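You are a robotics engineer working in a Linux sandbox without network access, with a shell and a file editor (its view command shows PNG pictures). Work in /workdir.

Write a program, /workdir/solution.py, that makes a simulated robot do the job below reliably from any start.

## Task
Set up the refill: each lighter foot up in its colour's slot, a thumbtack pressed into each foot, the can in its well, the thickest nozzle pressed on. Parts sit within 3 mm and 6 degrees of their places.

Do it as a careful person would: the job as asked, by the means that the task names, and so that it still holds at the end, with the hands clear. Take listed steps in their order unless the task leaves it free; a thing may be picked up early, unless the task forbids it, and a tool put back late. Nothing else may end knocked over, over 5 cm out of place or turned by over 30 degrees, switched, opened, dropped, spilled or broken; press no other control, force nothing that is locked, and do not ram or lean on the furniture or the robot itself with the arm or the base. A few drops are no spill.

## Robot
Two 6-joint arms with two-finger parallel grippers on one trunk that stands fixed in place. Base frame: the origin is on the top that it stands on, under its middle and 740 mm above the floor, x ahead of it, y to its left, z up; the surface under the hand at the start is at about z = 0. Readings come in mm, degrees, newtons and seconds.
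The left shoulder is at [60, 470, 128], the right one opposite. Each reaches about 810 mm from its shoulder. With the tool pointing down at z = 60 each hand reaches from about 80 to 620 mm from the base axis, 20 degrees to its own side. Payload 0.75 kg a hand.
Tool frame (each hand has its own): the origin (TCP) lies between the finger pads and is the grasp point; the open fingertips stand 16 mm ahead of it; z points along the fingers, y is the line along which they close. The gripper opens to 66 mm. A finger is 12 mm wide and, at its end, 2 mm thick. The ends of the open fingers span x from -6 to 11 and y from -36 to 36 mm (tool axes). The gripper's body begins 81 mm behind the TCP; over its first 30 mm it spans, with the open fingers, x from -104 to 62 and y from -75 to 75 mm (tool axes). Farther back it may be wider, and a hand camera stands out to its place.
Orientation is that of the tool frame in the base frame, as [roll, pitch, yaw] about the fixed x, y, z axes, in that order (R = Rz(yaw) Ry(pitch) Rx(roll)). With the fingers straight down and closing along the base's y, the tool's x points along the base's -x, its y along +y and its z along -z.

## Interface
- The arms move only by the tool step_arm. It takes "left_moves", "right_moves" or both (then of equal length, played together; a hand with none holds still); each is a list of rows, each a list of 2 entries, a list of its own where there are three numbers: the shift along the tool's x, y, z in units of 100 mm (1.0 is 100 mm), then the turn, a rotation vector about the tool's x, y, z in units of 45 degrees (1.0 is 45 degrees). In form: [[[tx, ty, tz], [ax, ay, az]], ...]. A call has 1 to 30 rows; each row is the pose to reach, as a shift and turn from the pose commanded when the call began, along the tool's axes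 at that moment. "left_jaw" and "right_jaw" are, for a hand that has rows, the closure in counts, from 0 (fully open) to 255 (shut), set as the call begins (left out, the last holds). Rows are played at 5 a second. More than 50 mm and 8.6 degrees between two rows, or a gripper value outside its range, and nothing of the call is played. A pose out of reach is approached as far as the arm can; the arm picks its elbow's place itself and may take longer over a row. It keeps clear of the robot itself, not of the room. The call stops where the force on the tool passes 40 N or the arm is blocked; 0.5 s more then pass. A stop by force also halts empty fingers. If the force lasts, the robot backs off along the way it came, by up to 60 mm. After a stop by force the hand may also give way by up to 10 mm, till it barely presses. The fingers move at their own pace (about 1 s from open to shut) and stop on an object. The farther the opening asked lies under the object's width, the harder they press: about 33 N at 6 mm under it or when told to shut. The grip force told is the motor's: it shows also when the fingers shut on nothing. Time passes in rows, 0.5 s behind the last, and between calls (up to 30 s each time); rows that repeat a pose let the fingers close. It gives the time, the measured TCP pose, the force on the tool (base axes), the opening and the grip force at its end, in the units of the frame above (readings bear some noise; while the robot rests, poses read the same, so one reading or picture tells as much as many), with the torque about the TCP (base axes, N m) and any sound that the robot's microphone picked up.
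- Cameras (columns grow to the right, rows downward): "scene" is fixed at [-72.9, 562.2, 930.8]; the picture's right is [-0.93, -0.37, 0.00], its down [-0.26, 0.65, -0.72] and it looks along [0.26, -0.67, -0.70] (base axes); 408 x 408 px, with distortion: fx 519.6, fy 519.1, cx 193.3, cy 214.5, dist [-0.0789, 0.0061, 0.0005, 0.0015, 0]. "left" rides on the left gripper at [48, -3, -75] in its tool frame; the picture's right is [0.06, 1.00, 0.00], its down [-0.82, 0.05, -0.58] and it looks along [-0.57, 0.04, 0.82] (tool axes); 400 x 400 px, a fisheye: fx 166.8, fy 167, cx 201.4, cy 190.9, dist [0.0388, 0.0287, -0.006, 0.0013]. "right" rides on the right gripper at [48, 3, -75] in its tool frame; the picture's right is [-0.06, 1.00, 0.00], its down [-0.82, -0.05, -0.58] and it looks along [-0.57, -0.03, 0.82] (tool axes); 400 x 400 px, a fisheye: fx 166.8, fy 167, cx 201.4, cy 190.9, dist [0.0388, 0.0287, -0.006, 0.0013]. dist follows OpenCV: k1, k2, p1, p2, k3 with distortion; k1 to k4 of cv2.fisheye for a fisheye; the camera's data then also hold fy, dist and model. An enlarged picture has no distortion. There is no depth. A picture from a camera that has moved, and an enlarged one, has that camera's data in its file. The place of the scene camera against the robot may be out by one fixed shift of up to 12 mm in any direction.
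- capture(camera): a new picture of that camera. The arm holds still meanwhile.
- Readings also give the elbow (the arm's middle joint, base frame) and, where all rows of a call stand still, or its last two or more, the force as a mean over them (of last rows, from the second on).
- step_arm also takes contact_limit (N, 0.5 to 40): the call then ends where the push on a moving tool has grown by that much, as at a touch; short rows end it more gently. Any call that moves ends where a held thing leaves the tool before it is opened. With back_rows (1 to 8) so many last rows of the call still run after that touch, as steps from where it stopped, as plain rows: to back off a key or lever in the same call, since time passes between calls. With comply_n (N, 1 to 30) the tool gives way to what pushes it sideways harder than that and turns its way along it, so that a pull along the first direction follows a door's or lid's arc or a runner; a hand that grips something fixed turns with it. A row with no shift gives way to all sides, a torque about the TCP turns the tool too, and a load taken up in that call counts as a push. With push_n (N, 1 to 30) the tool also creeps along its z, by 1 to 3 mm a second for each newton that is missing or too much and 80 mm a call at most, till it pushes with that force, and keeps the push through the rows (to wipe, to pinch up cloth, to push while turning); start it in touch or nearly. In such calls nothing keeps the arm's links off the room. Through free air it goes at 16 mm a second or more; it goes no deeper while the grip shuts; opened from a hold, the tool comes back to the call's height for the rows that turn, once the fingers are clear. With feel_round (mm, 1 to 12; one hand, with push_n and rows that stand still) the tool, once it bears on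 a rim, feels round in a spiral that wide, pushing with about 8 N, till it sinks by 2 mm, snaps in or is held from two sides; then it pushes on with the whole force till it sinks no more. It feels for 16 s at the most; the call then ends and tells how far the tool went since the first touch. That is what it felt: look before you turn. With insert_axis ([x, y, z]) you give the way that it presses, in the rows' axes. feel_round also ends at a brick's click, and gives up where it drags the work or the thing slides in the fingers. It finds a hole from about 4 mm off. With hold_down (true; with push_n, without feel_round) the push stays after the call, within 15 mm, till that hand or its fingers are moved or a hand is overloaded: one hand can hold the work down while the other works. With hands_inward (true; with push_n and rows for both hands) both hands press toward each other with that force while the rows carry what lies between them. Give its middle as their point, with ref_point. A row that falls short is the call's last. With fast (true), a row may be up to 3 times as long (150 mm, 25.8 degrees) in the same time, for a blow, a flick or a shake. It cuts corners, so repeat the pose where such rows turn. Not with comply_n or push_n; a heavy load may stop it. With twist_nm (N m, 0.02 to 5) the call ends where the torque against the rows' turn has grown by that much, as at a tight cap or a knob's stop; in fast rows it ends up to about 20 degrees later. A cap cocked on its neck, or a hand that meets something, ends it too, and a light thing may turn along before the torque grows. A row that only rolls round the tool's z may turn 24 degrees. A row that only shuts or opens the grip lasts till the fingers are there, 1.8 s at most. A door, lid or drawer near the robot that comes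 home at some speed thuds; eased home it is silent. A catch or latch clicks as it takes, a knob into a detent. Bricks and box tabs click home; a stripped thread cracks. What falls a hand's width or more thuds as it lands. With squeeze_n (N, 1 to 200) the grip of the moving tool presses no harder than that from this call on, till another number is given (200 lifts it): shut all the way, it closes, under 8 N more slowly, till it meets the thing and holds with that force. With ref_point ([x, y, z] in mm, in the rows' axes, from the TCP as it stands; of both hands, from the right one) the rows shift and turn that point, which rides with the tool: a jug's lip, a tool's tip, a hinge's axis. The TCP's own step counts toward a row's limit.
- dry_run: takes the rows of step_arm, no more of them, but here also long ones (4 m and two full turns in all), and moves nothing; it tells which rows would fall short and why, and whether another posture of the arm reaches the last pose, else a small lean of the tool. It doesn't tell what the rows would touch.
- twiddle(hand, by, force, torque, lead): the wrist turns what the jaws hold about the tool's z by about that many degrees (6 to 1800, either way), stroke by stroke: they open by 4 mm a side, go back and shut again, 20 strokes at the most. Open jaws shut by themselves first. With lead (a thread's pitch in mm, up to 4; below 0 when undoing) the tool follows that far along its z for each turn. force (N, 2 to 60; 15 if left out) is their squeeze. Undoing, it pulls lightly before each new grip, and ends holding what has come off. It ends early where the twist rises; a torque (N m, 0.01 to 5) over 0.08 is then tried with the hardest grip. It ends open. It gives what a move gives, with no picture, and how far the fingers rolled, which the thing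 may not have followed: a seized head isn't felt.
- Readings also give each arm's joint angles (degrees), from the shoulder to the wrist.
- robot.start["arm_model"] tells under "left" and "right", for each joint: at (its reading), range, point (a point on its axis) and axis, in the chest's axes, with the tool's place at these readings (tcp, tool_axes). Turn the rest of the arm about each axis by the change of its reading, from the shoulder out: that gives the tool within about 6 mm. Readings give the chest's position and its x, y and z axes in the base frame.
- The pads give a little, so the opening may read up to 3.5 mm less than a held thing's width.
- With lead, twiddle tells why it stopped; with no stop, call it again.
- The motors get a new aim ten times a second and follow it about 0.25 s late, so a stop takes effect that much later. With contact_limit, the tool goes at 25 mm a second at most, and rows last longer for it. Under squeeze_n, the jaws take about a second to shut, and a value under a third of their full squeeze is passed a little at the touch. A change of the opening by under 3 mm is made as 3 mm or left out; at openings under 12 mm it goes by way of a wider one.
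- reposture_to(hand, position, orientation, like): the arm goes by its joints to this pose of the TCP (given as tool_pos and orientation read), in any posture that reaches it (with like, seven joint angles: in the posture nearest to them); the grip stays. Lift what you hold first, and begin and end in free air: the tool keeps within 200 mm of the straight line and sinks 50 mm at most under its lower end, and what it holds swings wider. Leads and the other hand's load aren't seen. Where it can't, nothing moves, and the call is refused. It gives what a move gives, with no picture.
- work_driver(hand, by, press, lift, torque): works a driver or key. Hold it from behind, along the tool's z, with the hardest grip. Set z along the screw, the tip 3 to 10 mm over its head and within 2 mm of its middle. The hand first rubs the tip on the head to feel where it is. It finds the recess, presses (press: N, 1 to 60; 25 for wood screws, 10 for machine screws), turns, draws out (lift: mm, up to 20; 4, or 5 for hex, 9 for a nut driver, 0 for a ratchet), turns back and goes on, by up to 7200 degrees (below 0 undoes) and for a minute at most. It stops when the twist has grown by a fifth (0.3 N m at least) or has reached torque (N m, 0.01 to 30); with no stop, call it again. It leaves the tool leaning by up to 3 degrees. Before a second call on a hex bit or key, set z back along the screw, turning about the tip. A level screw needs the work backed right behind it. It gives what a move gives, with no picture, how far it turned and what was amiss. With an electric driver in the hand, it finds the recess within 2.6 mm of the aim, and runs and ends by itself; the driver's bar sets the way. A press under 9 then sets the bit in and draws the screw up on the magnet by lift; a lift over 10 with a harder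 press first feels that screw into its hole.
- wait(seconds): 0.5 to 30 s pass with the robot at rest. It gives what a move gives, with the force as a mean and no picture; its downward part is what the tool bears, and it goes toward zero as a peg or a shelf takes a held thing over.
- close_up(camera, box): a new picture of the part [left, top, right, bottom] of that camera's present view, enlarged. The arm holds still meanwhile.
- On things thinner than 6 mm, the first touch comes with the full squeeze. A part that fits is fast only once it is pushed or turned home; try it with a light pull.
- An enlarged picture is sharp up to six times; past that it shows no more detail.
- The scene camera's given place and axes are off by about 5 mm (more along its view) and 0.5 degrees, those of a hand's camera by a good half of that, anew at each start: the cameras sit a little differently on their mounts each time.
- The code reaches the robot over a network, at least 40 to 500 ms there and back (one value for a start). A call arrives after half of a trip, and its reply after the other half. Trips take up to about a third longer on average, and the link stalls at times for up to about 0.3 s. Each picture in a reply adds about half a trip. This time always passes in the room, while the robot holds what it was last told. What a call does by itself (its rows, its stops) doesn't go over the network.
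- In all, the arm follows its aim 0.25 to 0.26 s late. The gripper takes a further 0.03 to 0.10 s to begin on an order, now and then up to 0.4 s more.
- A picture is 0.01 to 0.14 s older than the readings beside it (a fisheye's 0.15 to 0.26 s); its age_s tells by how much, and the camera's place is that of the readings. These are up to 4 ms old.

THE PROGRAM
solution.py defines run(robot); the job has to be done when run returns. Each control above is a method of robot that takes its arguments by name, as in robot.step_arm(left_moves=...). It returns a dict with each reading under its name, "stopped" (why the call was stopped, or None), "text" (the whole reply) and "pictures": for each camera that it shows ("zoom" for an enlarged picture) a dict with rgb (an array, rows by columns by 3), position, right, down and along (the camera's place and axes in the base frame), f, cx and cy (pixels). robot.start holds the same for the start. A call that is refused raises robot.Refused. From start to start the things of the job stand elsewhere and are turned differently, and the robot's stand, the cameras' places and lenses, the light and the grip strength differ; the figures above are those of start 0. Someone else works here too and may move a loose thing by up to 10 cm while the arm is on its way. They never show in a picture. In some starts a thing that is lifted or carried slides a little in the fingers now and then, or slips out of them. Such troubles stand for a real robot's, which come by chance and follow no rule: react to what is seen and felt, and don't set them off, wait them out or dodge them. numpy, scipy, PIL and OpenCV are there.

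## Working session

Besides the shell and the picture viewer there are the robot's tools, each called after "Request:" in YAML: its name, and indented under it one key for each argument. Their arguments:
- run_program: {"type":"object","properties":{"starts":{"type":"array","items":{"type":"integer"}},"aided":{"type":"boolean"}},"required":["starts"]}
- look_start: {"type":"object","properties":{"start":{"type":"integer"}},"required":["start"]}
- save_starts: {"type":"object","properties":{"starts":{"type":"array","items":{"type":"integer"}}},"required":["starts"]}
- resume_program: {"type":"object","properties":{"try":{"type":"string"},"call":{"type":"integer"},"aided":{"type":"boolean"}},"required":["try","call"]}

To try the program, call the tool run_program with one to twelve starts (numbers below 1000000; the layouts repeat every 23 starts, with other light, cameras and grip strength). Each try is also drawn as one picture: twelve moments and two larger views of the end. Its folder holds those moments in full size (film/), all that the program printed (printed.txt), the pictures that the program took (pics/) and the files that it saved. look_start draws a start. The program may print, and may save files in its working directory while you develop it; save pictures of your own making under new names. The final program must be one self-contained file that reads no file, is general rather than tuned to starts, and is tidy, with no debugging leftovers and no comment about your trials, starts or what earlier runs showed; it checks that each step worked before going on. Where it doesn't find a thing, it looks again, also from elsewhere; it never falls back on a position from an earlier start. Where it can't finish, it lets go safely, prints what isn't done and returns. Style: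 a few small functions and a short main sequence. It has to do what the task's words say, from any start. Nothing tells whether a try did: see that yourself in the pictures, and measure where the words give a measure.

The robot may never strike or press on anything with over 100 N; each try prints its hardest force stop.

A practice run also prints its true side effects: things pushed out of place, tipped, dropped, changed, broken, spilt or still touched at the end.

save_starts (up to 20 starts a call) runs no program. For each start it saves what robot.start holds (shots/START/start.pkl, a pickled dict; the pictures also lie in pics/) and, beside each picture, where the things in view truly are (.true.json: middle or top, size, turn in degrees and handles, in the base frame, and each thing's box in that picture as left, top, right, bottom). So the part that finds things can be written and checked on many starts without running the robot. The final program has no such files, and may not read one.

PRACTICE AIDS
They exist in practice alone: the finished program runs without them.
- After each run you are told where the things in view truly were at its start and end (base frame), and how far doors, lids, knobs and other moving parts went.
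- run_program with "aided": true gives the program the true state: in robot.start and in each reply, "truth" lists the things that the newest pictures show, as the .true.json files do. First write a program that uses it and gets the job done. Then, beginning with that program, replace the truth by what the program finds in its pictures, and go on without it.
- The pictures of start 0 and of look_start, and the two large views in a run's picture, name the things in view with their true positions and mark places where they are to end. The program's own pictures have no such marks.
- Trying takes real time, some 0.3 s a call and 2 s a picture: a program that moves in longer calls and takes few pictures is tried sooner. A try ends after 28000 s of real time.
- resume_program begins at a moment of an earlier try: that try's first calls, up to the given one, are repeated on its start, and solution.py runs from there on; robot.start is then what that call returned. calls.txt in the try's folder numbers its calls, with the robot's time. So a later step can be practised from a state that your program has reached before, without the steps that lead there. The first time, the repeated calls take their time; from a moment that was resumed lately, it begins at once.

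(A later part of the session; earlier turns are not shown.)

```bash
cd /workdir && cat src/d_rack.py src/e_shape.py src/f_room.py
```

```text
# ---------------------------------------------------------------- the rack, and calibration on it
# From here on the origin lies on the table under the rack's middle, x away from the robot, y to the left.

RACK_TOP, RACK_FLOOR = 36, 6
PATCH_X, SLOT_X, SLOT_YS, WELL = -22, 6, (90, 40, -10), (0, -75)
COLOURS = ("red", "yellow", "purple")
PATCH_EDGES = np.concatenate([polygon_edges(rectangle(PATCH_X, y, RACK_TOP + 0.5, 18, 28), 3) for y in SLOT_YS])
RACK_EDGES = np.concatenate([PATCH_EDGES, polygon_edges(rectangle(-0.1, 0, RACK_TOP, 71.7, 229.5), 5),
                             polygon_edges(rectangle(-110.1, 0, 14, 29.8, 249.6), 8)])


def table_grey(view):
    pixels = view.rgb.reshape(-1, 3).astype(float)
    dull = (np.ptp(pixels, axis=1) < 0.35 * pixels.max(1)) & (pixels.max(1) > 60)
    return np.median(pixels[dull], 0)


def patch_rows(view):
    """Poses of the rack that would explain three coloured patches in a row."""
    spots = [[o.mean(0) for o in blobs(view, coloured(view, c), RACK_TOP, 280, 750)] for c in COLOURS]
    for row in itertools.product(*spots):
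        left, middle, right = sorted(row, key=lambda spot: -spot[1])
        if abs(length(left - right) - 100) < 14 and length(left + right - 2 * middle) < 10:
            yield pose(middle, (bearing(left - right) - 90) * UP) @ pose((-PATCH_X, -SLOT_YS[1], -RACK_TOP))


def sight_rack(view, guesses):
    """The rack's pose as this view has it, with a weight for its six values; None if it isn't seen well."""
    best, best_share = None, 0.6
    for rack in guesses:
        for edges, tilt, reaches in ((PATCH_EDGES, 0.7, (8, 6, 4)), (RACK_EDGES, 4, (8, 6, 4, 3, 2))):
            rack, doubt, share = fit_edges([view], lambda *_: edges, lambda v: rack @ pose(v[:3], v[3:]),
                                           [20, 20, 20, tilt, tilt, 4], reaches)
        if share > best_share:
            doubt += np.diag([0.25, 0.25, 0.25, 0.05, 0.05, 0.05]) ** 2
            best, best_share = (rack, inverse(np.linalg.cholesky(doubt))), share
    return best


def calibrate(hand, sightings):
    """Finds the arm's faults and its base's pose that agree best with its sightings of the rack."""
    spread = np.r_[FAULT_SPREAD, 50, 50, 0.5, 1]

    def base(v):
        return pose(v[-4:-1], v[-1] * UP)

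    def misses(v):
        faults = v[:-4]
        return [weight @ gap(np.eye(4), base(v) @ hand.correction(view.joints, faults) @ view.read @ hand.seat(faults) @ seen)
                for view, seen, weight in sightings]
    usual = np.r_[0 * hand.faults, hand.base[:2, 3], 0, 0]
    now = np.r_[hand.faults, hand.base[:3, 3], bearing(hand.base[:, 0])]
    values = least_squares(lambda v: np.r_[np.ravel(misses(v)), (v - usual) / spread], now,
                           x_scale=spread, loss="soft_l1", f_scale=2, ftol=1e-4).x
    hand.faults, hand.base = values[:-4], base(values)


# Heading, lean, roll and distance of the looks at the rack.
RACK_LOOKS = {
    "right": [(0, -10, 0, 290), (0, 0, 60, 290), (0, 0, 100, 280), (45, 20, 130, 290), (60, 40, 60, 300),
              (60, 20, 0, 270), (90, 25, -40, 280), (45, 20, -120, 280), (0, 0, -50, 280), (-30, 25, -30, 280),
              (-60, 20, 30, 280), (0, 15, 0, 260), (0, 38, 0, 300)],
    "left": [(-80, 35, 0, 310), (-80, 40, 60, 320), (-50, 35, 0, 310), (-40, 45, 40, 350), (-80, 35, -60, 310),
             (-90, 45, 0, 340), (-80, 50, -130, 330), (-110, 45, 0, 360)]}


def learn_arm(hand):
    """Looks at the rack from many sides and calibrates the arm on it."""
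    middle, sightings = np.array([-30, 0, 30]), []
    for heading, lean, roll, distance in RACK_LOOKS[hand.side]:
        goal = hand.facing(middle, distance, tool_pose(middle, heading, lean, roll))
        if not hand.reaches(goal):
            continue
        hand.follow(hand.route(goal, TRAVEL_Z))
        hand.wait(1)
        view = hand.look(middle, 130)
        found = sight_rack(view, [np.eye(4), *patch_rows(view)])
        if found:
            sightings.append((view, inverse(view.camera) @ found[0], found[1]))
            calibrate(hand, sightings)
    if len(sightings) < 4:
        raise Trouble(f"the {hand.side} hand doesn't see the rack")
    hand.grey = np.median([view.grey for view, _, _ in sightings], 0)


# ---------------------------------------------------------------- shapes, and fitting them to pictures
# A shape is a list of convex pieces. A part's z points up once it is in its place.

def turned(*pieces, flat=1.0):
    """A solid of revolution from pieces of (height, radius), flattened along x."""
    angles = np.linspace(0, 2 * np.pi, 32, endpoint=False)
    return [np.concatenate([np.c_[flat * r * np.cos(angles), r * np.sin(angles), np.full(32, z)] for z, r in piece])
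            for piece in pieces]


def block(low, high):
    return np.array(list(itertools.product(*zip(low, high))), float)


LIGHTER = turned([(0, 12.0), (-1, 12.4), (-70, 12.4)], flat=0.555)
TACK = turned([(0, 4.45), (0.8, 4.45), (2.3, 3.6), (3.7, 2.3)], [(3.7, 2.3), (9.8, 2)],
              [(9.8, 2), (10.4, 3), (11.4, 3.65), (12.1, 3.65), (12.9, 3.2), (13.1, 1.5)])
NOZZLE = turned([(0, 3.7), (0.6, 3.8), (3.2, 3.65), (4.6, 2.65)], [(4.6, 2.65), (10.8, 2.55), (13, 1.7)])
CAN = turned([(2, 19.3), (114.7, 19.3)])
ON_TABLE = (10, 10, 0, 0, 0, 30)  # the spread of a thing that can only slide and turn on its support


def rim_points(view, shape, frame, hidden):
    """Points of the shape that lie on its outline in this view."""
    points = []
    for piece in shape:
        hull = cv2.convexHull(view.pixels(carry(frame, piece)).astype(np.float32), returnPoints=False)[:, 0]
        pairs = polygon_edges(piece[hull], np.ptp(piece, axis=0).max() / 30)
        points.append(pairs[:, 0])
    points = np.concatenate(points)
    points = points[view.holds(carry(frame, points), 4)]
    inner = cv2.erode(view.painted([carry(frame, piece) for piece in shape]).astype(np.uint8), np.ones((5, 5))) > 0
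    column, row = view.pixels(carry(frame, points)).round().astype(int).T
    return points[~(inner | hidden)[row, column]]


def fit_shape(views, masks, shape, frame, spread):
    """Moves the shape onto the masks, by about the spread at most.
    Gives its pose and how well it then agrees with them (0 to 1)."""
    fields = [np.subtract(*(cv2.distanceTransform(side.astype(np.uint8), cv2.DIST_L2, 5).clip(0, 400) for side in (~mask, mask)))
              for mask in masks]
    hidden = [view.hidden() for view in views]
    values, spread = np.zeros(6), np.maximum(spread, 1e-3)

    def placed(v):
        return moved(frame, v[:3], v[3:])
    for slack in (12, 6, 3, 1.5, 1):
        rims = [rim_points(view, shape, placed(values), h) for view, h in zip(views, hidden)]

        def misses(v):
            off = np.concatenate([map_coordinates(field, view.pixels(carry(placed(v), rim)).T[::-1], order=1, mode="nearest")
                                  for view, field, rim in zip(views, fields, rims)])
            return np.r_[np.sign(off) * np.sqrt(np.log1p((off / slack) ** 2)), 2 * v / spread]
        values = least_squares(misses, values, x_scale=spread, max_nfev=12, ftol=1e-4).x
    shared = joint = 0
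    for view, mask, h in zip(views, masks, hidden):
        pieces = [carry(placed(values), piece) for piece in shape]
        inside, near = view.painted(pieces), view.painted(pieces, 12)
        shared += np.sum(inside & mask & ~h)
        joint += np.sum((inside | mask & near) & ~h)
    return placed(values), shared / max(joint, 1)


def mask_of(view, colour):
    """Where the view shows the colour, without specks and without the holes that highlights and labels leave."""
    if colour == "black":
        value = cv2.GaussianBlur((view.rgb / view.grey).max(2), (0, 0), 0.8)
        around = cv2.morphologyEx(value, cv2.MORPH_CLOSE, np.ones((max(21, int(10 / view.scale) | 1),) * 2))
        mask = value < np.clip(0.45 * around, 0.24, 0.45)
    else:
        mask = coloured(view, colour)
    mask = cv2.morphologyEx((mask & ~view.hidden()).astype(np.uint8), cv2.MORPH_OPEN, np.ones((3, 3)))
    if colour == "blue" and mask.any():
        cv2.fillConvexPoly(mask, cv2.convexHull(cv2.findNonZero(mask)), 1)
    return binary_fill_holes(mask)


def lying(place, heading, dip=0):
    """A part on its side, with its lower end toward the heading and raised by dip."""
    return pose(place, heading * UP) @ pose(turn=-(90 + dip) * Y) @ pose(turn=180 * UP)


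def can_edges(view, frame):
    """The rims and the stem of the can's top, as far as they face this view."""
    front = bearing(carry(inverse(frame), view.camera[:3, 3]))
    rims = []
    for radius, z, span in ((19.6, 117.8, 90), (17.5, 117.8, 90), (19.6, 114.7, 55), (13.55, 127.3, 175),
                            (10.9, 127.3, 175), (13.55, 125, 55), (4.85, 127.3, 100), (1.4, 139.4, 160)):
        angles = np.radians(front + np.linspace(-span, span, 8 + int(radius * span / 90)))[:, None] + [0, 0.01]
        rims.append(np.stack([radius * np.cos(angles), radius * np.sin(angles), np.full(angles.shape, z)], -1))
    sides = [carry(pose(turn=front * UP), polygon_edges([(0, y, 129), (0, y, 138)], 1.2, False)) for y in (1.4, -1.4)]
    return np.concatenate(rims + sides)


def fit_can(views, frame, reach, spread):
    """Searches within the reach of the frame for the can's top. Gives its pose and how well it is seen (0 to 1)."""
    shifts = np.array([(x, y, 0) for x, y in itertools.product(np.linspace(-reach, reach, min(61, 2 * int(reach) + 1)), repeat=2)])
    strength = 0
    for view in views:
        ends = view.pixels(carry(frame, can_edges(view, frame)) + shifts[:, None, None])
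        across = (ends[..., 1, :] - ends[..., 0, :])[..., ::-1] * [1, -1]
        across *= 2 / length(across)[..., None]
        steps = length(view.sample(ends[..., 0, :] + across) - view.sample(ends[..., 0, :] - across))
        strength = strength + np.minimum(steps, 40).mean(1)
    top = moved(frame, shifts[np.argmax(strength)]) @ pose(127 * UP)
    frame, _, share = fit_edges(views, can_edges, lambda v: moved(top, v[:3], v[3:]) @ pose(-127 * UP), spread, (5, 3, 2, 2))
    return frame, share


# ---------------------------------------------------------------- room to move

class Box:
    """An obstacle: a box in a frame, with rounded edges."""

    def __init__(self, low, high, frame=np.eye(4), rounding=0):
        self.corners, self.rounding = carry(frame, block(low, high)), rounding
        self.into = inverse(frame @ pose(np.add(low, high) / 2))
        self.half = np.subtract(high, low) / 2 - rounding

    def distance(self, points):
        beyond = np.abs(carry(self.into, points)) - self.half
        return length(np.maximum(beyond, 0)) + np.minimum(beyond.max(-1), 0) - self.rounding


TABLE = Box((-900, -900, -99), (900, 900, -5))
RACK = [Box((-36, -115, -20), (36, 115, RACK_TOP)), Box((-125, -125, -20), (-95, 125, 14)),
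        Box((-10, -134, -20), (10, 134, 2))]  # the block, the strip for the nozzles, the brackets
OTHER_NOZZLES = Box((-115, -110, 0), (-105, -20, 28))
NEXT_BENCH = [Box((-250, 395, -20), (400, 900, 175)), Box((140, 270, -20), (400, 900, 270))]
ANYWHERE = Box((-330, -400, -20), (140, 330, 145))  # where the can may stand while it hasn't been found
OPEN_AIR = {"right": (-90, -60, 220), "left": (-90, 260, 220)}
GRIPPER_BODY = [block((-40, -76, -105), (30, 76, -75)), block((30, -22, -97), (62, 22, -73)),
                block((-104, -25, -120), (-40, 25, -88)), block((-118, -25, -140), (-40, 25, -120)),
                block((-38, -38, -240), (38, 38, -105))]


def post(frame, radius, height):
    """An eight-sided post."""
    return [Box((-radius, -0.42 * radius, -20), (radius, 0.42 * radius, height), frame @ pose(turn=turn * UP))
            for turn in (0, 45, 90, 135)]


def fingers(opening):
    """The two fingers in the tool frame."""
    finger = np.array([(x, y, z) for z, xs, ys in ((16.7, (-1.2, 8.9), (0, 1.4)), (-25, (-21, 20), (3.8, 23)),
                                                   (-50, (-28, 28), (6, 28))) for x in xs for y in ys])
    return [(finger + opening / 2 * Y) * [1, side, 1] for side in (1, -1)]


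def skin(pieces, shares=(0, 0.05, 0.12, 0.22, 0.35, 0.5, 0.67, 0.84, 1)):
    """Points along the lines between each piece's corners."""
    lines = np.array([pair for piece in pieces for pair in itertools.combinations(piece, 2)])
    return np.concatenate([lines[:, 0] + share * (lines[:, 1] - lines[:, 0]) for share in shares])


def gripper(opening):
    tips = [finger[first:first + 8] for finger in fingers(opening) for first in (0, 4)]
    return np.unique(skin(tips + GRIPPER_BODY).round(1), axis=0)


def room(tool, points, obstacles):
    """The room that points of the tool frame have, less a margin that grows with the distance from the fingertips."""
    margins = 0.08 * length(points - [4, 0, 12])
    points = carry(tool, points)
    return min((box.distance(points) - margins).min() for box in obstacles)


def in_sight(eye, point, obstacles):
    return min(box.distance(np.linspace(eye, point, 60)[:-2]).min() for box in obstacles) > 0


def best_floor(hand, goal, obstacles, points):
    """The lowest height at which the hand can cross to the goal with ease, and the room that it then has."""
    rooms = {}
    for floor in range(70, 340, 30):
        path = hand.route(goal, floor)
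        rooms[floor] = min(room(tool, points, obstacles) for tool in path[::2] + path[-1:])
        if rooms[floor] > 15:
            break
    return max(rooms.items(), key=lambda item: item[1])


def travel(hand, goal, obstacles, points):
    """Goes up, across and down to the goal. Where there is no room to turn on the way, it turns in the open."""
    stops = [goal]
    if best_floor(hand, goal, obstacles, points)[1] < min(8, room(goal, points, obstacles) - 1):
        stops = [moved(tool, OPEN_AIR[hand.side] - tool[:3, 3]) for tool in (hand.where(), goal)] + stops
    for stop in stops:
        floor, spare = best_floor(hand, stop, obstacles, points)
        if spare < -3:
            raise Trouble(f"the {hand.side} hand has no free way to {stop[:3, 3].round()}")
        if hand.where()[2, 3] < floor:
            hand.move(raised(hand.where(), floor))
        hand.follow(hand.route(stop, floor))
    hand.move(goal)


def viewpoint(hand, point, distance, obstacles, slant):
    """A free pose from which the hand's camera sees the point, about so many degrees from straight above."""
    here, points = hand.where(), gripper(66)
    goals = [hand.facing(point, distance, tool_pose(point, heading, lean, roll)) for heading in range(0, 360, 30)
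             for lean in (0, 12, 25, 40) for roll in (0, 90, 180, 270) if lean or not roll]

    def cost(goal):
        return abs(np.degrees(np.arccos(-goal[2, :3] @ SIGHT)) - slant) + 0.1 * length(gap(here, goal)[3:])
    for goal in sorted(goals, key=cost):
        if (in_sight(carry(goal, hand.mount[:3, 3]), point, obstacles) and room(goal, points, obstacles) > 15
                and hand.reaches(goal)):
            return goal
    return None
```

```bash
cd /workdir && cat src/g_find.py src/h_bench.py
```

```text
# ---------------------------------------------------------------- the parts, and finding them in a picture

class Kind(NamedTuple):
    name: str
    shape: list  # its coloured part
    ends: tuple  # lowest and highest z of all of it
    half: tuple  # half its size along x and y
    rest: tuple  # lying: the height of its origin, and how far its lower end is raised (degrees)
    metal: tuple  # the z range of its metal end
    leans: tuple  # how far the tool leans to pick it up standing, the best first
    grip: float  # the z at which it is gripped
    widths: tuple  # what the opening reads when it is held
    entry: float  # how deep it goes into its place
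    near: float  # the distance for a close look


LIGHTERS = Kind("lighter", LIGHTER, (-81, 0), (6.9, 12.4), (6.9, 0), (-80, -72), (), -16, (20, 27), 30, 190)
TACKS = Kind("thumbtack", TACK, (-9.7, 13.1), (4.5, 4.5), (4.45, 4), (), (), 7.5, (2.5, 9.5), 9.7, 150)
NOZZLES = Kind("nozzle", NOZZLE, (0, 13), (3.8, 3.8), (3.8, 11), (), (42, 30, 15, 0), 10.5, (2, 8), 6, 150)
CANS = Kind("can", CAN, (0, 140), (19.6, 19.6), (19.6, 0), (116, 127), (0, 20), 103, (34, 41), 30, 260)


class Part:
    """A part that belongs at a place in the frame of its base: another part, or else the rack."""

    def __init__(self, kind, colour, place, base=None):
        self.kind, self.colour, self.place, self.base = kind, colour, place, base
        self.name = f"{colour} {kind.name}" + (f" on the {base.name}" if base else "")
        self.frame, self.hints, self.seated, self.done = None, [], False, False

    def goal(self):
        return pose(carry(self.base.frame, self.place) if self.base else self.place)

    def middle(self, frame=None):
        return carry(self.frame if frame is None else frame, np.mean(self.kind.ends) * UP)

    def box(self, frame=None, grow=0):
        half, (low, high) = np.add(self.kind.half, grow), self.kind.ends
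        return Box((*-half, low - grow), (*half, high + grow), self.frame if frame is None else frame, 0.5 * half[0])


def standing(frame):
    return frame[2, 2] > 0.7


def in_well(point):
    return length(point[:2] - WELL) < 23


def level_under(view, pixel):
    """The height of the surface that the view shows at the pixel."""
    if in_well(view.on_level(pixel, RACK_TOP)):
        return RACK_FLOOR
    for box in RACK:
        top = box.corners[:, 2].max()
        if box.distance(view.on_level(pixel, top + 4) - 5 * UP) < 0:
            return top
    return 0


def metal_end(view, kind, frame):
    """How busy the picture is where the part's metal end would be."""
    grid = np.array([(kind.half[0] * np.sign(frame[2, 0]) / 2, y, z)
                     for y in np.linspace(-0.8, 0.8, 12) * kind.half[1] for z in np.linspace(*kind.metal, 6)])
    return length(np.diff(view.sample(view.pixels(carry(frame, grid))).reshape(12, 6, 3), axis=0)).mean()


def fit_outline(view, mask, kind, pixels):
    """The pose in which a part of that kind best explains a patch of the mask, with its score."""
    level, (height, dip) = level_under(view, pixels.mean(0)), kind.rest
    outline = view.on_level(pixels, level + height)
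    centre, along = outline.mean(0), np.linalg.svd(outline - outline.mean(0), full_matrices=False)[2][0]
    middle = np.mean([extreme(np.vstack(kind.shape)[:, 2]) for extreme in (min, max)])
    guesses = [lying(centre, bearing(way), dip) @ pose(-middle * UP) for way in (along, -along)]
    fits = [fit_shape([view], [mask], kind.shape, moved(g, (level + height - g[2, 3]) * UP), ON_TABLE) for g in guesses]
    fits = [max(fits, key=lambda fit: metal_end(view, kind, fit[0]) if kind.metal else fit[1])]
    if kind.leans:
        guess = pose(view.on_level(pixels.mean(0), level + middle) - middle * UP)
        fits.append(fit_shape([view], [mask], kind.shape, guess, [middle, middle, 0, 0, 0, 0]))
    return max(fits, key=lambda fit: fit[1])


def spot(view, part):
    """Poses, each with its score, in which the view may show the part."""
    kind, mask = part.kind, mask_of(view, part.colour)
    if kind is CANS:
        return [fit_outline(view, mask, kind, np.argwhere(mask)[:, ::-1])] if mask.sum() > 200 else []
    area = np.ptp(np.vstack(kind.shape)[:, 2]) * 2 * kind.half[1]
    return [fit_outline(view, mask, kind, view.pixels(outline)) for outline in blobs(view, mask, kind.half[0], 0.15 * area, 2.5 * area)]


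def leaflet_box(frame, half_width):
    """The leaflet, which leans back from its lower edge at the frame."""
    return Box((0, -half_width, 0), (120, half_width, 300), frame @ pose(turn=27 * Y))


def find_leaflet(views):
    """The leaflet's lower edge is the long straight step from the table up to its brighter paper."""
    xs, ys = np.arange(45, 260, 2.0), np.arange(-420, 360, 10.0)
    points = np.stack(np.meshgrid(xs, ys, [0], indexing="ij"), -1)[:, :, 0]
    total, count = np.zeros((2, *points.shape[:2]))
    for view in views:
        hidden = cv2.remap(view.painted(view.covers, 10).astype(np.uint8), view.pixels(points).astype(np.float32), None, 0)
        seen = view.holds(points, 6) & (hidden == 0)
        far, near = (view.sample(view.pixels(points + 3 * side * X)).mean(-1) + 1 for side in (1, -1))
        total += seen * np.clip(np.log(far / near), -0.3, 0.3)
        count += seen
    steps, edges = total / np.maximum(count, 1), []
    for x, turn in itertools.product(xs, range(-25, 26)):
        line = x - ys * np.tan(np.radians(turn))
        sums = np.convolve(map_coordinates(steps, [(line - xs[0]) / 2, range(len(ys))], order=1), np.ones(42), "same")
        edges.append((sums.max(), line[sums.argmax()], ys[sums.argmax()] - 5, turn))
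    strength, x, y, turn = max(edges)
    return leaflet_box(pose((x - 2, y, 0), turn * UP), 222) if strength > 4 else None


def find_clutter(views, known):
    """Boxes round the wooden things that don't belong to the job."""
    boxes = []
    for view in views:
        for outline in blobs(view, mask_of(view, "wood") & ~view.painted([box.corners for box in known], 6), 12, 2100, 20000):
            middle, size, turn = cv2.minAreaRect(outline[:, :2].astype(np.float32))
            half = np.divide(size, 2)
            boxes.append(Box((*-half, -20), (*half, 38), pose((*middle, 0), turn * UP)))
    return boxes


# ---------------------------------------------------------------- the bench, and what lies where on it

STATIONS = [(x, y, 45) for row, y in enumerate((-250, -90, 70, 230)) for x in (55, -95, -245)[::(-1) ** row]]
SURVEYS = [((0, 0, 0), 0), ((-50, 60, 0), 15), ((40, -60, 0), 30)]  # shift of the stations, slant of the looks
SLOTS = Box((-10, -30, 0), (22, 110, 60))


class Bench:
    """The two hands, the parts of the job and all else that is in their way."""

    def __init__(self, robot):
        self.right, self.left = Hand(robot, "right"), Hand(robot, "left")
        self.lighters = [Part(LIGHTERS, colour, (SLOT_X, y, RACK_FLOOR + 81)) for colour, y in zip(COLOURS, SLOT_YS)][::-1]
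        self.tacks = [Part(TACKS, "green", (0, 0, 0), lighter) for lighter in self.lighters]
        self.can = Part(CANS, "blue", (*WELL, RACK_FLOOR))
        self.nozzle = Part(NOZZLES, "black", (0, 0, 134), self.can)
        self.parts = [*self.lighters, *self.tacks, self.can, self.nozzle]
        self.furniture, self.leaflet = [OTHER_NOZZLES, *NEXT_BENCH], None

    def obstacles(self, *but):
        return [TABLE, *RACK, *self.furniture, self.leaflet or leaflet_box(pose(60 * X), 260),
                *(part.box() for part in self.parts if part.frame is not None and part not in but)]

    def go(self, hand, goal):
        """Brings the hand, and the part that it may hold, to the goal."""
        part, points = hand.part, gripper(hand.read("width"))
        if part:
            points = np.r_[points, skin([part.box(hand.held).corners])]
        travel(hand, goal, self.obstacles(part) + [ANYWHERE] * (self.can.frame is None), points)
        hand.resting = False

    def rest(self, hand):
        if not hand.resting:
            self.go(hand, hand.base @ hand.home)
            hand.resting = True

    def use(self, hand):
        """Takes the other hand out of this one's way."""
        self.rest(self.left if hand is self.right else self.right)

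    def look(self, point, distance, radius, slant=0):
        """A picture of the point by the handier hand; None if neither gets there."""
        for hand in (self.right, self.left)[::1 if point[1] < 170 else -1]:
            goal = viewpoint(hand, point, distance, self.obstacles(), slant)
            if goal is not None:
                self.use(hand)
                hand.jaws(66)
                self.go(hand, goal)
                hand.wait(1)
                return hand.look(point, radius)
        return None

    def sightings(self, part, views):
        """Where the views may show the part, each pose with its score, the likeliest first."""
        others = [other for other in self.parts if other.frame is not None and other is not part]
        for view in views:
            view.covers += [self.leaflet.corners] + [other.box(grow=3).corners for other in others if other.seated]
        taken = [*self.furniture[1:], *(other.box(grow=4 if other.kind is not part.kind else 0) for other in others)]
        taken += [SLOTS] * (part.kind is NOZZLES)
        fits = [fit for view in views for fit in spot(view, part)
                if all(box.distance(part.middle(fit[0])) > 0 for box in taken)]
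        return sorted(fits, key=lambda fit: -fit[1])


def survey(bench, shift, slant):
    """Looks over the whole bench and notes for each loose part where it may be."""
    loose = [part for part in (bench.can, *bench.lighters, *bench.tacks, bench.nozzle) if not part.seated]
    for part in loose:
        part.frame = None
    views = [view for view in (bench.look(np.add(station, shift), 270, 130, slant) for station in STATIONS) if view]
    if bench.leaflet is None:
        bench.leaflet = find_leaflet(views) or leaflet_box(pose(120 * X), 260)
        bench.furniture += find_clutter(views, (bench.leaflet, *RACK))
    for part in loose:
        part.hints = []
        for frame, score in bench.sightings(part, views):
            if (score > 0.4 or part.kind is CANS) and all(length(part.middle(frame) - part.middle(h)) > 15 for h in part.hints):
                part.hints.append(frame)
        if part.kind is CANS:
            confirm(bench, part)
        elif part.hints:
            part.frame = part.hints[0]


def refit(views, part, frame, spread):
    """The part's pose near the frame, and how well it is seen."""
    if part.kind is CANS and standing(frame) and views[0].scale < 0.35:
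        frame, share = fit_can(views, frame, 2 * spread[0], np.minimum(spread, 3))
        return frame, share + 0.25
    return fit_shape(views, [mask_of(view, part.colour) for view in views], part.kind.shape, frame, spread)


def confirm(bench, part):
    """Takes close looks at the places where the part may be, till one of them shows it."""
    kind = part.kind
    while part.hints:
        hint = part.hints.pop(0)
        part.frame = None
        view = bench.look(part.middle(hint), kind.near + 20, 30 + np.ptp(kind.ends) / 2, 35 if kind is CANS else 0)
        frame, score = (bench.sightings(part, [view]) + [(None, 0)])[0] if view else (None, 0)
        if kind is CANS and score > 0.3 and standing(frame):
            view = bench.look(carry(frame, 122 * UP), 190, 45, 25)
            frame, score = refit([view], part, frame, ON_TABLE) if view else (None, 0)
        if score > 0.68:
            part.frame, part.hints = frame, [frame]
            return True
    part.frame = None
    return False


def find(bench, part):
    for shift, slant in SURVEYS:
        if confirm(bench, part):
            return
        survey(bench, shift, slant)
    if not confirm(bench, part):
        raise Trouble(f"the {part.name} is nowhere to be seen")
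```

```bash
cd /workdir && cat src/i_grasp.py src/j_seat.py src/k_main.py
```

```text
# ---------------------------------------------------------------- picking up and putting down

PAD = np.array([(x, 0, 16.7 - back) for back in np.arange(0, 40, 0.5)
                for x in np.linspace(-1.2 - 0.475 * back, 8.9 + 0.266 * back, 15)])
SPARE_SPOTS = np.array([(x, y, 0) for x in range(-260, 70, 20) for y in range(-280, 260, 20)], float)
WORK_ZONE = Box((-160, -140, -20), (300, 300, 300))  # what the hands need round the rack


class Grasp(NamedTuple):
    hand: Hand
    held: np.ndarray  # the part in the tool frame
    opening: float


def pinch(point, depth, heading=0, lean=0, roll=0):
    """The tool pose with the point amid the pads and their lowest corner by the depth under it."""
    pad = carry(tool_pose(point, heading, lean, roll), PAD)
    middle = pad[np.abs(pad[:, 2] - pad[:, 2].min() - depth) < 0.6].mean(0)
    return tool_pose(2 * point - middle, heading, lean, roll)


def grasps(part, frame, hands):
    """Ways to take the part, the handiest first."""
    kind, point = part.kind, carry(frame, part.kind.grip * UP)
    if standing(frame):
        ways = [(pinch(point, 6.5, heading, lean), 2 * kind.half[1])
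                for lean in kind.leans for heading in sorted(range(-180, 180, 20), key=abs)]
    else:
        level, down, middle = frame[2, 3] - kind.rest[0], bearing(-frame[:3, 2]), part.middle(frame)
        leans = [(lean, roll) for roll in (180, 0) for lean in (40, 30, 20, 10, 0)]
        ways = [(pinch(point, point[2] - level, down + turn, *lean), 2 * kind.half[1]) for turn in (0, 180) for lean in leans]
        ways += [(pinch(middle, middle[2] - level, down + turn, *lean), np.ptp(kind.ends)) for turn in (90, 270) for lean in leans]
    return [Grasp(hand, inverse(tool) @ frame, min(width + slack, 66))
            for slack in (15, 7) for hand in hands for tool, width in ways if width < 50]


def look_point(part, frame):
    return carry(frame, 122 * UP) if part.kind is CANS and standing(frame) else carry(frame, np.vstack(part.kind.shape).mean(0))


def hover_pose(part, frame, grasp):
    """From here, turned as for the grasp, the hand takes its last look."""
    return grasp.hand.facing(look_point(part, frame), min(part.kind.near, 190), frame @ inverse(grasp.held))


def workable(part, frame, grasp, obstacles, least=1):
    """Whether the hand can look at the part in this frame and come down on it with that much room."""
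    hand, points = grasp.hand, gripper(grasp.opening)
    tool, hover = frame @ inverse(grasp.held), hover_pose(part, frame, grasp)
    return (all(room(stop, points, obstacles) > least for stop in (tool, moved(tool, 20 * UP), moved(tool, 45 * UP), hover))
            and in_sight(carry(hover, hand.mount[:3, 3]), look_point(part, frame), obstacles)
            and hand.reaches(tool) and hand.reaches(hover))


def admitted(frame, grasp):
    return grasp.hand.admits(moved(frame @ inverse(grasp.held), -6 * UP))


def seating(bench, part, held):
    """The part's goal, turned about its axis so that the right hand can bring it there; None if it can't."""
    goals = [part.goal() @ pose(turn=turn * UP) for turn in range(0, 360, 180 if part.kind is LIGHTERS else 15)]
    tools = [goal @ inverse(held) for goal in goals]
    if tools[0][2, 0] > 0.1 or abs(tools[0][2, 1]) > 0.3:
        return None
    for tool in sorted(tools, key=lambda tool: abs(bearing(tool[:3, 2] - tool[:3, 0])))[:7]:
        if room(tool, gripper(2 * part.kind.half[1] + 15), bench.obstacles(part, part.base)) > 1 and bench.right.reaches(tool):
            return tool @ held
    return None


def final_grasp(bench, part):
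    """A grasp in which the right hand can take the part straight to its place."""
    obstacles = bench.obstacles(part)
    return next((grasp for grasp in grasps(part, part.frame, [bench.right]) if workable(part, part.frame, grasp, obstacles)
                 and seating(bench, part, grasp.held) is not None and admitted(part.frame, grasp)), None)


def any_grasp(bench, part, obstacles, least):
    """The steepest grasp by either hand that has that much room."""
    ways = grasps(part, part.frame, (bench.right, bench.left))
    ways.sort(key=lambda grasp: round((part.frame @ inverse(grasp.held))[2, 2], 1))
    return next((grasp for grasp in ways if workable(part, part.frame, grasp, obstacles, least) and admitted(part.frame, grasp)), None)


def spare_place(bench, part, grasp):
    """A free place to which the hand can take the part, and from which the right hand can take it on."""
    frame, obstacles = part.frame, bench.obstacles(part)
    free = np.min([box.distance(SPARE_SPOTS + 5 * UP) for box in obstacles[1:]], 0)
    if part.kind is CANS and standing(frame):
        costs = -np.minimum(free, 3 * WORK_ZONE.distance(SPARE_SPOTS))
    else:
        away = length(SPARE_SPOTS - part.middle())
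        costs = np.maximum(away, 200 - 2 * away) - 20 * np.minimum(free - np.ptp(part.kind.ends) / 2 - 30, 0)
    for middle, heading in itertools.product(SPARE_SPOTS[np.argsort(costs)[:250]], (45, 0, 90, -45)):
        place = moved(frame, np.zeros(3), (heading - 45 if standing(frame) else heading - bearing(-frame[:3, 2])) * UP)
        place[:3, 3] += (middle - part.middle(place)) * [1, 1, 0]
        place[2, 3] = 0 if standing(frame) else part.kind.rest[0]
        both = [grasp, grasps(part, place, [bench.right])[0]]
        if all(workable(part, place, g, obstacles) for g in both) and all(admitted(place, g) for g in both):
            return place
    raise Trouble(f"there is no free place for the {part.name}")


def holding(hand, part):
    low, high = part.kind.widths
    return low < hand.read("width") < max(high, min(np.ptp(part.kind.ends), 25)) + 1


def pick(bench, part, grasp):
    hand = grasp.hand
    bench.use(hand)
    hand.jaws(66)
    bench.go(hand, hover_pose(part, part.frame, grasp))
    hand.wait(1)
    view = hand.look(look_point(part, part.frame), 45 if part.kind is CANS and standing(part.frame) else 12 + np.ptp(part.kind.ends) / 2)
    frame, score = refit([view], part, part.frame, ON_TABLE)
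    if score < 0.6 or not workable(part, frame, grasp, bench.obstacles(part), -5):
        raise Trouble(f"the {part.name} isn't where it was")
    tool = frame @ inverse(grasp.held)
    hand.jaws(grasp.opening)
    hand.move(moved(tool, 45 * UP))
    hand.move(moved(tool, 15 * UP), 0.6)
    hand.close_in(moved(tool, 4 * UP), 0.8 if grasp.opening < 30 else 1.5)
    hand.move(moved(tool, -UP), 0.3)
    hand.jaws(0)
    hand.part, hand.grasp = part, grasp
    hand.held = moved(grasp.held, (inverse(hand.where()) @ frame - grasp.held)[:3, 3] * [1, 0, 1])
    part.frame, part.hints = frame, [frame]
    hand.move(moved(hand.where(), 45 * UP), 0.6)
    if not holding(hand, part):
        raise Trouble(f"the {part.name} isn't in the hand")


def release(hand, width):
    """Opens the fingers a little and draws them back."""
    hand.jaws(width + 16)
    hand.part = None
    tool = hand.where()
    hand.move(moved(tool, 20 * (UP - tool[:3, 2])), 0.6)


def put_down(bench, hand):
    part, grasp = hand.part, hand.grasp
    bench.use(hand)
    place = spare_place(bench, part, grasp)
    tool = place @ inverse(grasp.held)
    bench.go(hand, moved(tool, 30 * UP))
    hand.move(moved(tool, 10 * UP), 0.6)
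    hand.push(tool, 3)
    part.frame, part.hints = place, [place]
    release(hand, grasp.opening - 16)


def fetch(bench, part):
    """Takes the part into the right hand. Where it lies awkwardly, it or its neighbour is laid elsewhere first."""
    for _ in range(4):
        find(bench, part)
        bench.use(bench.right)
        obstacles = bench.obstacles(part)
        grasp = final_grasp(bench, part)
        if grasp:
            return pick(bench, part, grasp)
        grasp = any_grasp(bench, part, obstacles, 1)
        neighbour = None if grasp else next((other for other in bench.parts if other.frame is not None and not other.seated
                                             and other is not part and any_grasp(bench, part, bench.obstacles(part, other), 1)), None)
        if neighbour:
            clear_away(bench, neighbour)
        else:
            clear_away(bench, part, False)
    raise Trouble(f"the {part.name} can't be gripped")


def clear_away(bench, part, look=True):
    if look:
        find(bench, part)
    bench.rest(bench.left)
    bench.rest(bench.right)
    grasp = next(filter(None, (any_grasp(bench, part, bench.obstacles(part), least) for least in (6, 1, -1, -3))), None)
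    if grasp is None:
        raise Trouble(f"the {part.name} can't be gripped")
    pick(bench, part, grasp)
    put_down(bench, grasp.hand)


# ---------------------------------------------------------------- putting a part into its place

def watch(bench, point):
    """Brings the left camera to where it sees the point from the side."""
    hand, side = bench.left, tool_pose(point, -90, 53)
    goals = [hand.facing(point, distance, side) for distance in range(220, 400, 30)]
    bench.go(hand, next((goal for goal in goals if hand.reaches(goal)), goals[-1]))


def measure(bench, part, frame, spread):
    """The part's pose near the frame as both hands' cameras see it, and how well they do."""
    kind = part.kind
    point, radius = {"lighter": (-30, 55), "can": (122, 30)}.get(kind.name, (5, 18))
    if kind is CANS and bench.right.part is part:
        point, radius = 70, 85
    views = [hand.look(carry(frame, point * UP), radius) for hand in (bench.right, bench.left)]
    views[1].covers += views[0].covers + [other.box(grow=1).corners for other in bench.parts
                                          if other.seated and other.frame[1, 3] > frame[1, 3] + 20]
    for view in views if kind is LIGHTERS else ():
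        view.covers.append(np.array(rectangle(PATCH_X, part.place[1], RACK_TOP, 20, 30)))
        if view.camera[2, 2] > -0.9:
            view.covers.append(block((SLOT_X - 8, part.place[1] - 14, 10), (SLOT_X + 8, part.place[1] + 14, RACK_TOP + 2)))
    return refit(views, part, frame, spread)


def aim(bench, part, goal):
    """Brings the held part just over its goal, by the cameras. Gives the goal as they see it."""
    hand, kind = bench.right, part.kind
    bench.go(hand, moved(goal, (kind.entry + 14) * UP) @ inverse(hand.held))
    watch(bench, carry(goal, max(0, kind.ends[1] - 40) * UP))
    bench.left.wait(1)
    hand.wait(0.5)
    if part.base:
        frame, score = measure(bench, part.base, part.base.frame, (2, 2, 2, 2, 2, 0))
        if score < 0.6:
            raise Trouble(f"the {part.base.name} isn't in its place")
        goal = moved(goal, carry(frame, part.place) - goal[:3, 3])
    over, tolerance = moved(goal, (kind.entry + 3) * UP), 0.5 if part.base else 0.9
    for attempt in range(4):
        frame, score = measure(bench, part, hand.where() @ hand.held, (3, 1.5, 3, 3, 12, 0))
        if score < 0.55 or not holding(hand, part):
            raise Trouble(f"the {part.name} doesn't sit well in the hand")
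        hand.held = inverse(hand.where()) @ frame
        end = kind.ends[0] * UP
        if length((carry(frame, end) - carry(over, end)) * [1, 1, 0.3]) < 1.5 * tolerance and frame[2, 2] > 0.996:
            break
        hand.close_in(over @ inverse(hand.held), tolerance, carry(hand.held, end), 8)
    return goal


def insert(bench, part):
    hand, kind = bench.right, part.kind
    for _ in range(3):
        goal = seating(bench, part, hand.held)
        if goal is None:
            break
        goal = aim(bench, part, goal)
        tool = goal @ inverse(hand.held)
        left = hand.push(tool, 7)
        if left > 3.5:
            left = hand.feel_in(tool, 9)
        if part.base and left < kind.entry - 2 and not hand.heard:
            hand.push(tool, 20)
        frame, score = measure(bench, part, hand.where() @ hand.held, (3, 1.5, 4, 3, 12, 0))
        if score > 0.55 and frame[2, 3] - goal[2, 3] < kind.entry / 2 and length(frame[:2, 3] - goal[:2, 3]) < 4:
            part.frame, part.seated = frame, True
            return release(hand, 2 * kind.half[1])
        hand.move(moved(hand.where(), 15 * UP), 0.5)
    raise Trouble(f"the {part.name} doesn't go in")


def foot_turn(hand, part):
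    """How far a seated lighter is turned in its slot, by the long axis of its foot as seen from straight above."""
    foot = part.frame[:3, 3]
    view = hand.look(foot, 22)
    outlines = blobs(view, mask_of(view, part.colour), foot[2], 200, 360)
    for outline in outlines:
        moments = cv2.moments(outline[:, :2].astype(np.float32))
        if length(outline.mean(0) - foot) < 4:
            return bearing([moments["mu02"] - moments["mu20"], -2 * moments["mu11"]]) / 2
    return 90


def inspect(bench, part):
    """Looks at the seated part from above and from the side. Gives its shift and turn from its goal."""
    hand, lighter = bench.right, part.kind is LIGHTERS
    top = part.frame[:3, 3] if lighter else look_point(part, part.frame)
    hand.jaws(66)
    bench.go(hand, hand.facing(top, 160, tool_pose(top, 0, -11.5 if lighter else 30)))
    hand.wait(1)
    frame, score = measure(bench, part, part.frame, (2, 2, 3, 4, 4, 0))
    if score < 0.55:
        part.seated, part.frame, part.hints = False, None, []
        raise Trouble(f"the {part.name} hasn't stayed in its place")
    part.frame = frame
    return frame[:3, 3] - part.goal()[:3, 3], np.r_[np.degrees(np.arcsin(frame[:2, 2])), foot_turn(hand, part) if lighter else 0]


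def settle(bench, part):
    """Grips the seated part from straight above, squares it and pushes it home."""
    hand, kind, goal = bench.right, part.kind, part.goal()
    bench.rest(bench.left)
    point = (carry(part.frame, kind.grip * UP) + carry(goal, kind.grip * UP)) / 2
    point[2] = part.frame[2, 3] + (kind.grip if kind is not LIGHTERS else -4)
    tool = pinch(point, 4.5, 90 if kind is LIGHTERS else 0)
    hand.jaws(2 * kind.half[0] + 16)
    bench.go(hand, moved(tool, 45 * UP))
    hand.move(moved(tool, 15 * UP), 0.6)
    hand.close_in(tool, 0.7)
    hand.jaws(0)
    hand.push(moved(tool, (goal[2, 3] - part.frame[2, 3]) * UP), 32 if part.base else 4)
    release(hand, 2 * kind.half[0])
    watch(bench, carry(goal, max(0, kind.ends[1] - 40) * UP))


def finish(bench, part):
    """Sees to it that the part sits home and square."""
    pressed = part.base is None or bool(bench.right.heard)
    for _ in range(3):
        shift, turn = inspect(bench, part)
        if pressed and length(shift) < 2.2 and np.abs(turn).max() < (3.5 if part.base is None else 6):
            part.done = True
            return
        settle(bench, part)
        pressed = True
    shift, turn = inspect(bench, part)
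    part.done = length(shift) < 3 and np.abs(turn).max() < 6


# ---------------------------------------------------------------- the job

def let_go(bench):
    """Lays down what a hand still holds."""
    for hand in (bench.right, bench.left):
        hand.wait(0.5)
        if hand.part and holding(hand, hand.part):
            put_down(bench, hand)
        elif hand.part:
            hand.part = None


def install(bench, part):
    for _ in range(5):
        try:
            let_go(bench)
            if not bench.can.seated and part is not bench.can and WORK_ZONE.distance(bench.can.middle()) < 0:
                clear_away(bench, bench.can)
            if not part.seated:
                fetch(bench, part)
                insert(bench, part)
            return finish(bench, part)
        except Trouble as trouble:
            log(f"Trying again: {trouble}.")


def prepare(bench):
    for hand in (bench.right, bench.left):
        hand.base = bench.right.base if hand is bench.left else pose((-330, 170, 0))
        learn_arm(hand)
        hand.follow(hand.route(hand.base @ hand.home, TRAVEL_Z))


def job(bench):
    base = bench.right.base
    bench.furniture += post(base @ pose((60, -470, 0)), 103, 22) + post(base @ pose((60, -470, 0)), 75, 200) + post(base, 58, 900)
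    survey(bench, *SURVEYS[0])
    for part in bench.parts:
        if part.base is None or part.base.done:
            install(bench, part)
    let_go(bench)
    bench.rest(bench.left)
    bench.rest(bench.right)
    print("Not done:", [part.name for part in bench.parts if not part.done])
```

```bash
cd /workdir && cat ex/util.py ex/full.py; ls runs | tail; ls runs/033_start1; nproc; free -g
```

```text
# ---- dev harness
import pickle,time,sys,os,traceback
np.set_printoptions(precision=1,suppress=True,linewidth=200)
LOG=open('log.txt','w');SHOTS=[];B=[None];DEPTH=[0];VIEWS=[]
def save(name,im): cv2.imwrite(name+'.png',np.ascontiguousarray(im[:,:,::-1]))
def dump(name,obj): pickle.dump(obj,open(name+'.pkl','wb'))
def now(): return max(h.reply['time_s'] for h in (B[0].right,B[0].left))
NCALL=[0]
def log(*a): print('%4.0f #%d'%(now(),NCALL[0]),' '*DEPTH[0],*a,file=LOG,flush=True)
def fr(F): return 'None' if F is None else '%s %s'%(F[:3,3],'tilt%s yaw%.0f'%(np.degrees(np.arcsin(F[:2,2].clip(-1,1))),bearing(F[:3,0])) if standing(F) else 'down%.0f'%bearing(-F[:3,2]))
def tl(T): return '%s head%.0f lean%.0f roll%s'%(T[:3,3].round(),bearing(T[:3,2]-1e-3*T[:3,0]),np.degrees(np.arccos(-T[2,2])),'0' if T[2,0]<0 else '180')
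def txt(x):
    if isinstance(x,Part): return x.name.replace('green thumbtack on the','tack').replace(' on the blue can','')
    if isinstance(x,Hand): return x.side
    if isinstance(x,Grasp): return '<%s open%.0f>'%(x.hand.side,x.opening)
    if isinstance(x,np.ndarray): return fr(x) if x.shape==(4,4) else str(x)
    if isinstance(x,tuple): return ' '.join(map(txt,x))
    if isinstance(x,float): return '%.2f'%x
    return str(x) if isinstance(x,(int,str,bool)) or x is None else ''
def trace(name,after=None):
    f=globals()[name]
    def g(*a,**k):
        log(name,*[t for t in map(txt,a) if t]);DEPTH[0]+=1;t=time.process_time()
        try:
            r=f(*a,**k)
            if r is not None or after: log('=',txt(r),after(r,*a) if after else '')
            return r
        except Trouble as e:
            if not hasattr(e,'seen'): e.seen=1;log('!!',e)
            raise
        finally: DEPTH[0]-=1
    globals()[name]=g
def note(tag,v,pts=()):
    im=np.clip(v.rgb*(170./np.mean(v.grey)),0,255).astype(np.uint8).copy()
    cv2.drawContours(im,cv2.findContours(v.hidden().astype(np.uint8),0,1)[0],-1,(0,120,255),1)
    for p in (v.pixels(pts) if len(pts) else ()): cv2.circle(im,tuple((p.clip(-999,999)*16).astype(int)),14,(255,0,255),-1,16,4)
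    if v.camera[2,1]>0: im=im[::-1,::-1].copy()
    cv2.putText(im,'%d %s'%(len(SHOTS),tag),(4,22),0,.75,(0,0,0),5);cv2.putText(im,'%d %s'%(len(SHOTS),tag),(4,22),0,.75,(255,255,0),2)
    SHOTS.append(im)
_refit=refit
def refit(views,part,frame,spread):
    F,sc=_refit(views,part,frame,spread)
    log('refit@%d'%len(SHOTS),part.kind.name[:7],fr(F),'%.2f'%sc,'moved',gap(frame,F))
    VIEWS.append((len(SHOTS),[dict(v.__dict__) for v in views],part.kind.name,part.colour,frame,spread,F,sc))
    for v in views:
        pts=can_edges(v,F)[:,0] if part.kind is CANS and standing(frame) and views[0].scale<.35 else rim_points(v,part.kind.shape,F,v.hidden())
        note('%s %.2f'%(part.kind.name[:7],sc),v,carry(F,pts))
    return F,sc
_sight=Bench.sightings
def sightings(self,part,views):
    R=_sight(self,part,views)
    if len(views)==1:
        v=views[0];log('spot@%d'%len(SHOTS),[fr(F)+' %.2f'%s for F,s in R[:3]]);VIEWS.append((len(SHOTS),[dict(v.__dict__)],part.kind.name,part.colour))
        note('spot %.2f'%(R[0][1] if R else 0),v,carry(R[0][0],rim_points(v,part.kind.shape,R[0][0],v.hidden())) if R else ())
    elif part.kind is NOZZLES:
        VIEWS.append((-len(SHOTS)-1,[dict(v.__dict__) for v in views],'survey'))
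    return R
Bench.sightings=sightings
_adm=Hand.admits
def admits(self,goal):
    r=_adm(self,goal);NCALL[0]+=1
    if not r and NCALL[0]<1500: log('refused',self.side,tl(goal))
    return r
Hand.admits=admits
_call=Hand.call
def call(self,control,**k):
    r=_call(self,control,**k);NCALL[0]+=1
    if r.get('stopped') or r.get('heard'): log('**',self.side,(r.get('stopped') or '').replace('the commanded pose is now the measured one',''),r.get('heard'),self.where()[:3,3],self.read('contact_force'))
    return r
Hand.call=call
_look=Hand.look
def look(self,*a): NCALL[0]+=1;return _look(self,*a)
Hand.look=look
_ci=Hand.close_in
def close_in(self,goal,tolerance,tip=(0,0,0),tries=6):
    n=NCALL[0];_ci(self,goal,tolerance,tip,tries);log('close_in',NCALL[0]-n,carry(goal,tip)-carry(self.where(),tip),gap(self.where(),goal)[3:])
Hand.close_in=close_in
_push=Hand.push
def push(hand,tool,force):
    o=[];p=hand.play
    def play(*a,**k):
        r=p(*a,**k);g=gap(tool,hand.where());o.append('%.1f:%.0f'%(g[2],hand.read('contact_force')[2])+('(%.1f,%.1f)'%tuple(g[:2]) if len(o)<3 else ''));return r
    hand.play=play
    try: r=_push(hand,tool,force)
    finally: del hand.play
    log('push',' '.join(o),'lat',gap(tool,hand.where())[:2],'F',hand.read('contact_force'),'w',hand.read('width'));return r
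Hand.push=push
_feel=Hand.feel_in
def feel_in(hand,tool,force):
    r=_feel(hand,tool,force);log('feel',gap(tool,hand.where()),hand.read('contact_force'));return r
Hand.feel_in=feel_in
for n in 'install','clear_away','insert','settle','inspect','spare_place': trace(n)
trace('survey',lambda r,b,*a:'\n'+'\n'.join('       %s: %s'%(p.name,' | '.join(fr(h) for h in p.hints[:3])) for p in b.parts if not p.seated))
trace('pick',lambda r,b,p,g:'%s w%.1f'%(tl(p.frame@inverse(g.held)),g.hand.read('width')))
def dbench(robot):
    b=B[0]=Bench(robot);key='_'.join(str(x) for x in robot.start['pictures']['right']['position'])
    fs=[f'/workdir/cache/{h.side}_{key}.pkl' for h in (b.right,b.left)]
    if all(map(os.path.exists,fs)):
        for h,f in zip((b.right,b.left),fs): h.faults,h.base=pickle.load(open(f,'rb'));h.grey=table_grey(View(robot.start['pictures'][h.side],np.eye(4)))
    else:
        prepare(b)
        for h,f in zip((b.right,b.left),fs): pickle.dump((h.faults,h.base),open(f,'wb'))
    return b
def wrap(f):
    def run(robot):
        t=time.time()
        try: f(robot)
        except Exception: traceback.print_exc(file=LOG);print(traceback.format_exc()[-300:])
        finally:
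            log('end real %.0f cpu %.0f'%(time.time()-t,time.process_time()));LOG.flush();dump('shots',[cv2.imencode('.jpg',s,[1,92])[1] for s in SHOTS]);dump('views',VIEWS)
    return run
def cached(robot,start):
    b=B[0]=Bench.__new__(Bench);S=pickle.load(open(f'/workdir/shots/{start}/start.pkl','rb'))
    class R: start=S
    b.__init__(R);key='_'.join(str(x) for x in S['pictures']['right']['position'])
    for h in (b.right,b.left):
        h.faults,h.base=pickle.load(open(f'/workdir/cache/{h.side}_{key}.pkl','rb'));h.grey=table_grey(View(S['pictures'][h.side],np.eye(4)));h.robot=robot;h.wait(.5)
    return b
# snapshots for resume_program: state at the start of each install
import copyreg
def state(b):
    P=b.parts;ix=lambda p:None if p is None else P.index(p)
    return dict(parts=[(p.frame,list(p.hints),p.seated,p.done) for p in P],boxes=[dict(x.__dict__) for x in b.furniture+[b.leaflet]],
      hands=[{k:v for k,v in h.__dict__.items() if k not in('robot','reply','part','grasp','fisheye')}|{'fisheye':{k:v for k,v in h.fisheye.items() if k!='rgb'}} for h in(b.right,b.left)])
STATES={}
_install=install
def install(b,part):
    STATES[NCALL[0]]=(b.parts.index(part),state(b));dump('states',STATES);return _install(b,part)
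def restore(robot,run,call):
    i,S=pickle.load(open(f'/workdir/runs/{run}/states.pkl','rb'))[call]
    class R: start=pickle.load(open('/workdir/shots/0/start.pkl','rb'))
    b=B[0]=Bench(R);NCALL[0]=call
    for p,d in zip(b.parts,S['parts']): p.frame,p.hints,p.seated,p.done=d
    X_=[]
    for d in S['boxes']: x=Box.__new__(Box);x.__dict__.update(d);X_.append(x)
    b.furniture,b.leaflet=X_[:-1],X_[-1]
    for h,d in zip((b.right,b.left),S['hands']): h.__dict__.update(d);h.robot=robot
    for h in (b.right,b.left): h.wait(.5)
    return b,i
@wrap
def run(robot): job(dbench(robot))
027_start1
028_start1
028_start7
029_start7
030_start1
030_start7
031_start7
032_start7
033_start1
033_start7
calls.txt
film
film.png
log.txt
pics
printed.txt
shots.pkl
solution.py
states.pkl
views.pkl
2
               total        used        free      shared  buff/cache   available
Mem:               3           0           3           0           0           3
Swap:              0           0           0
```

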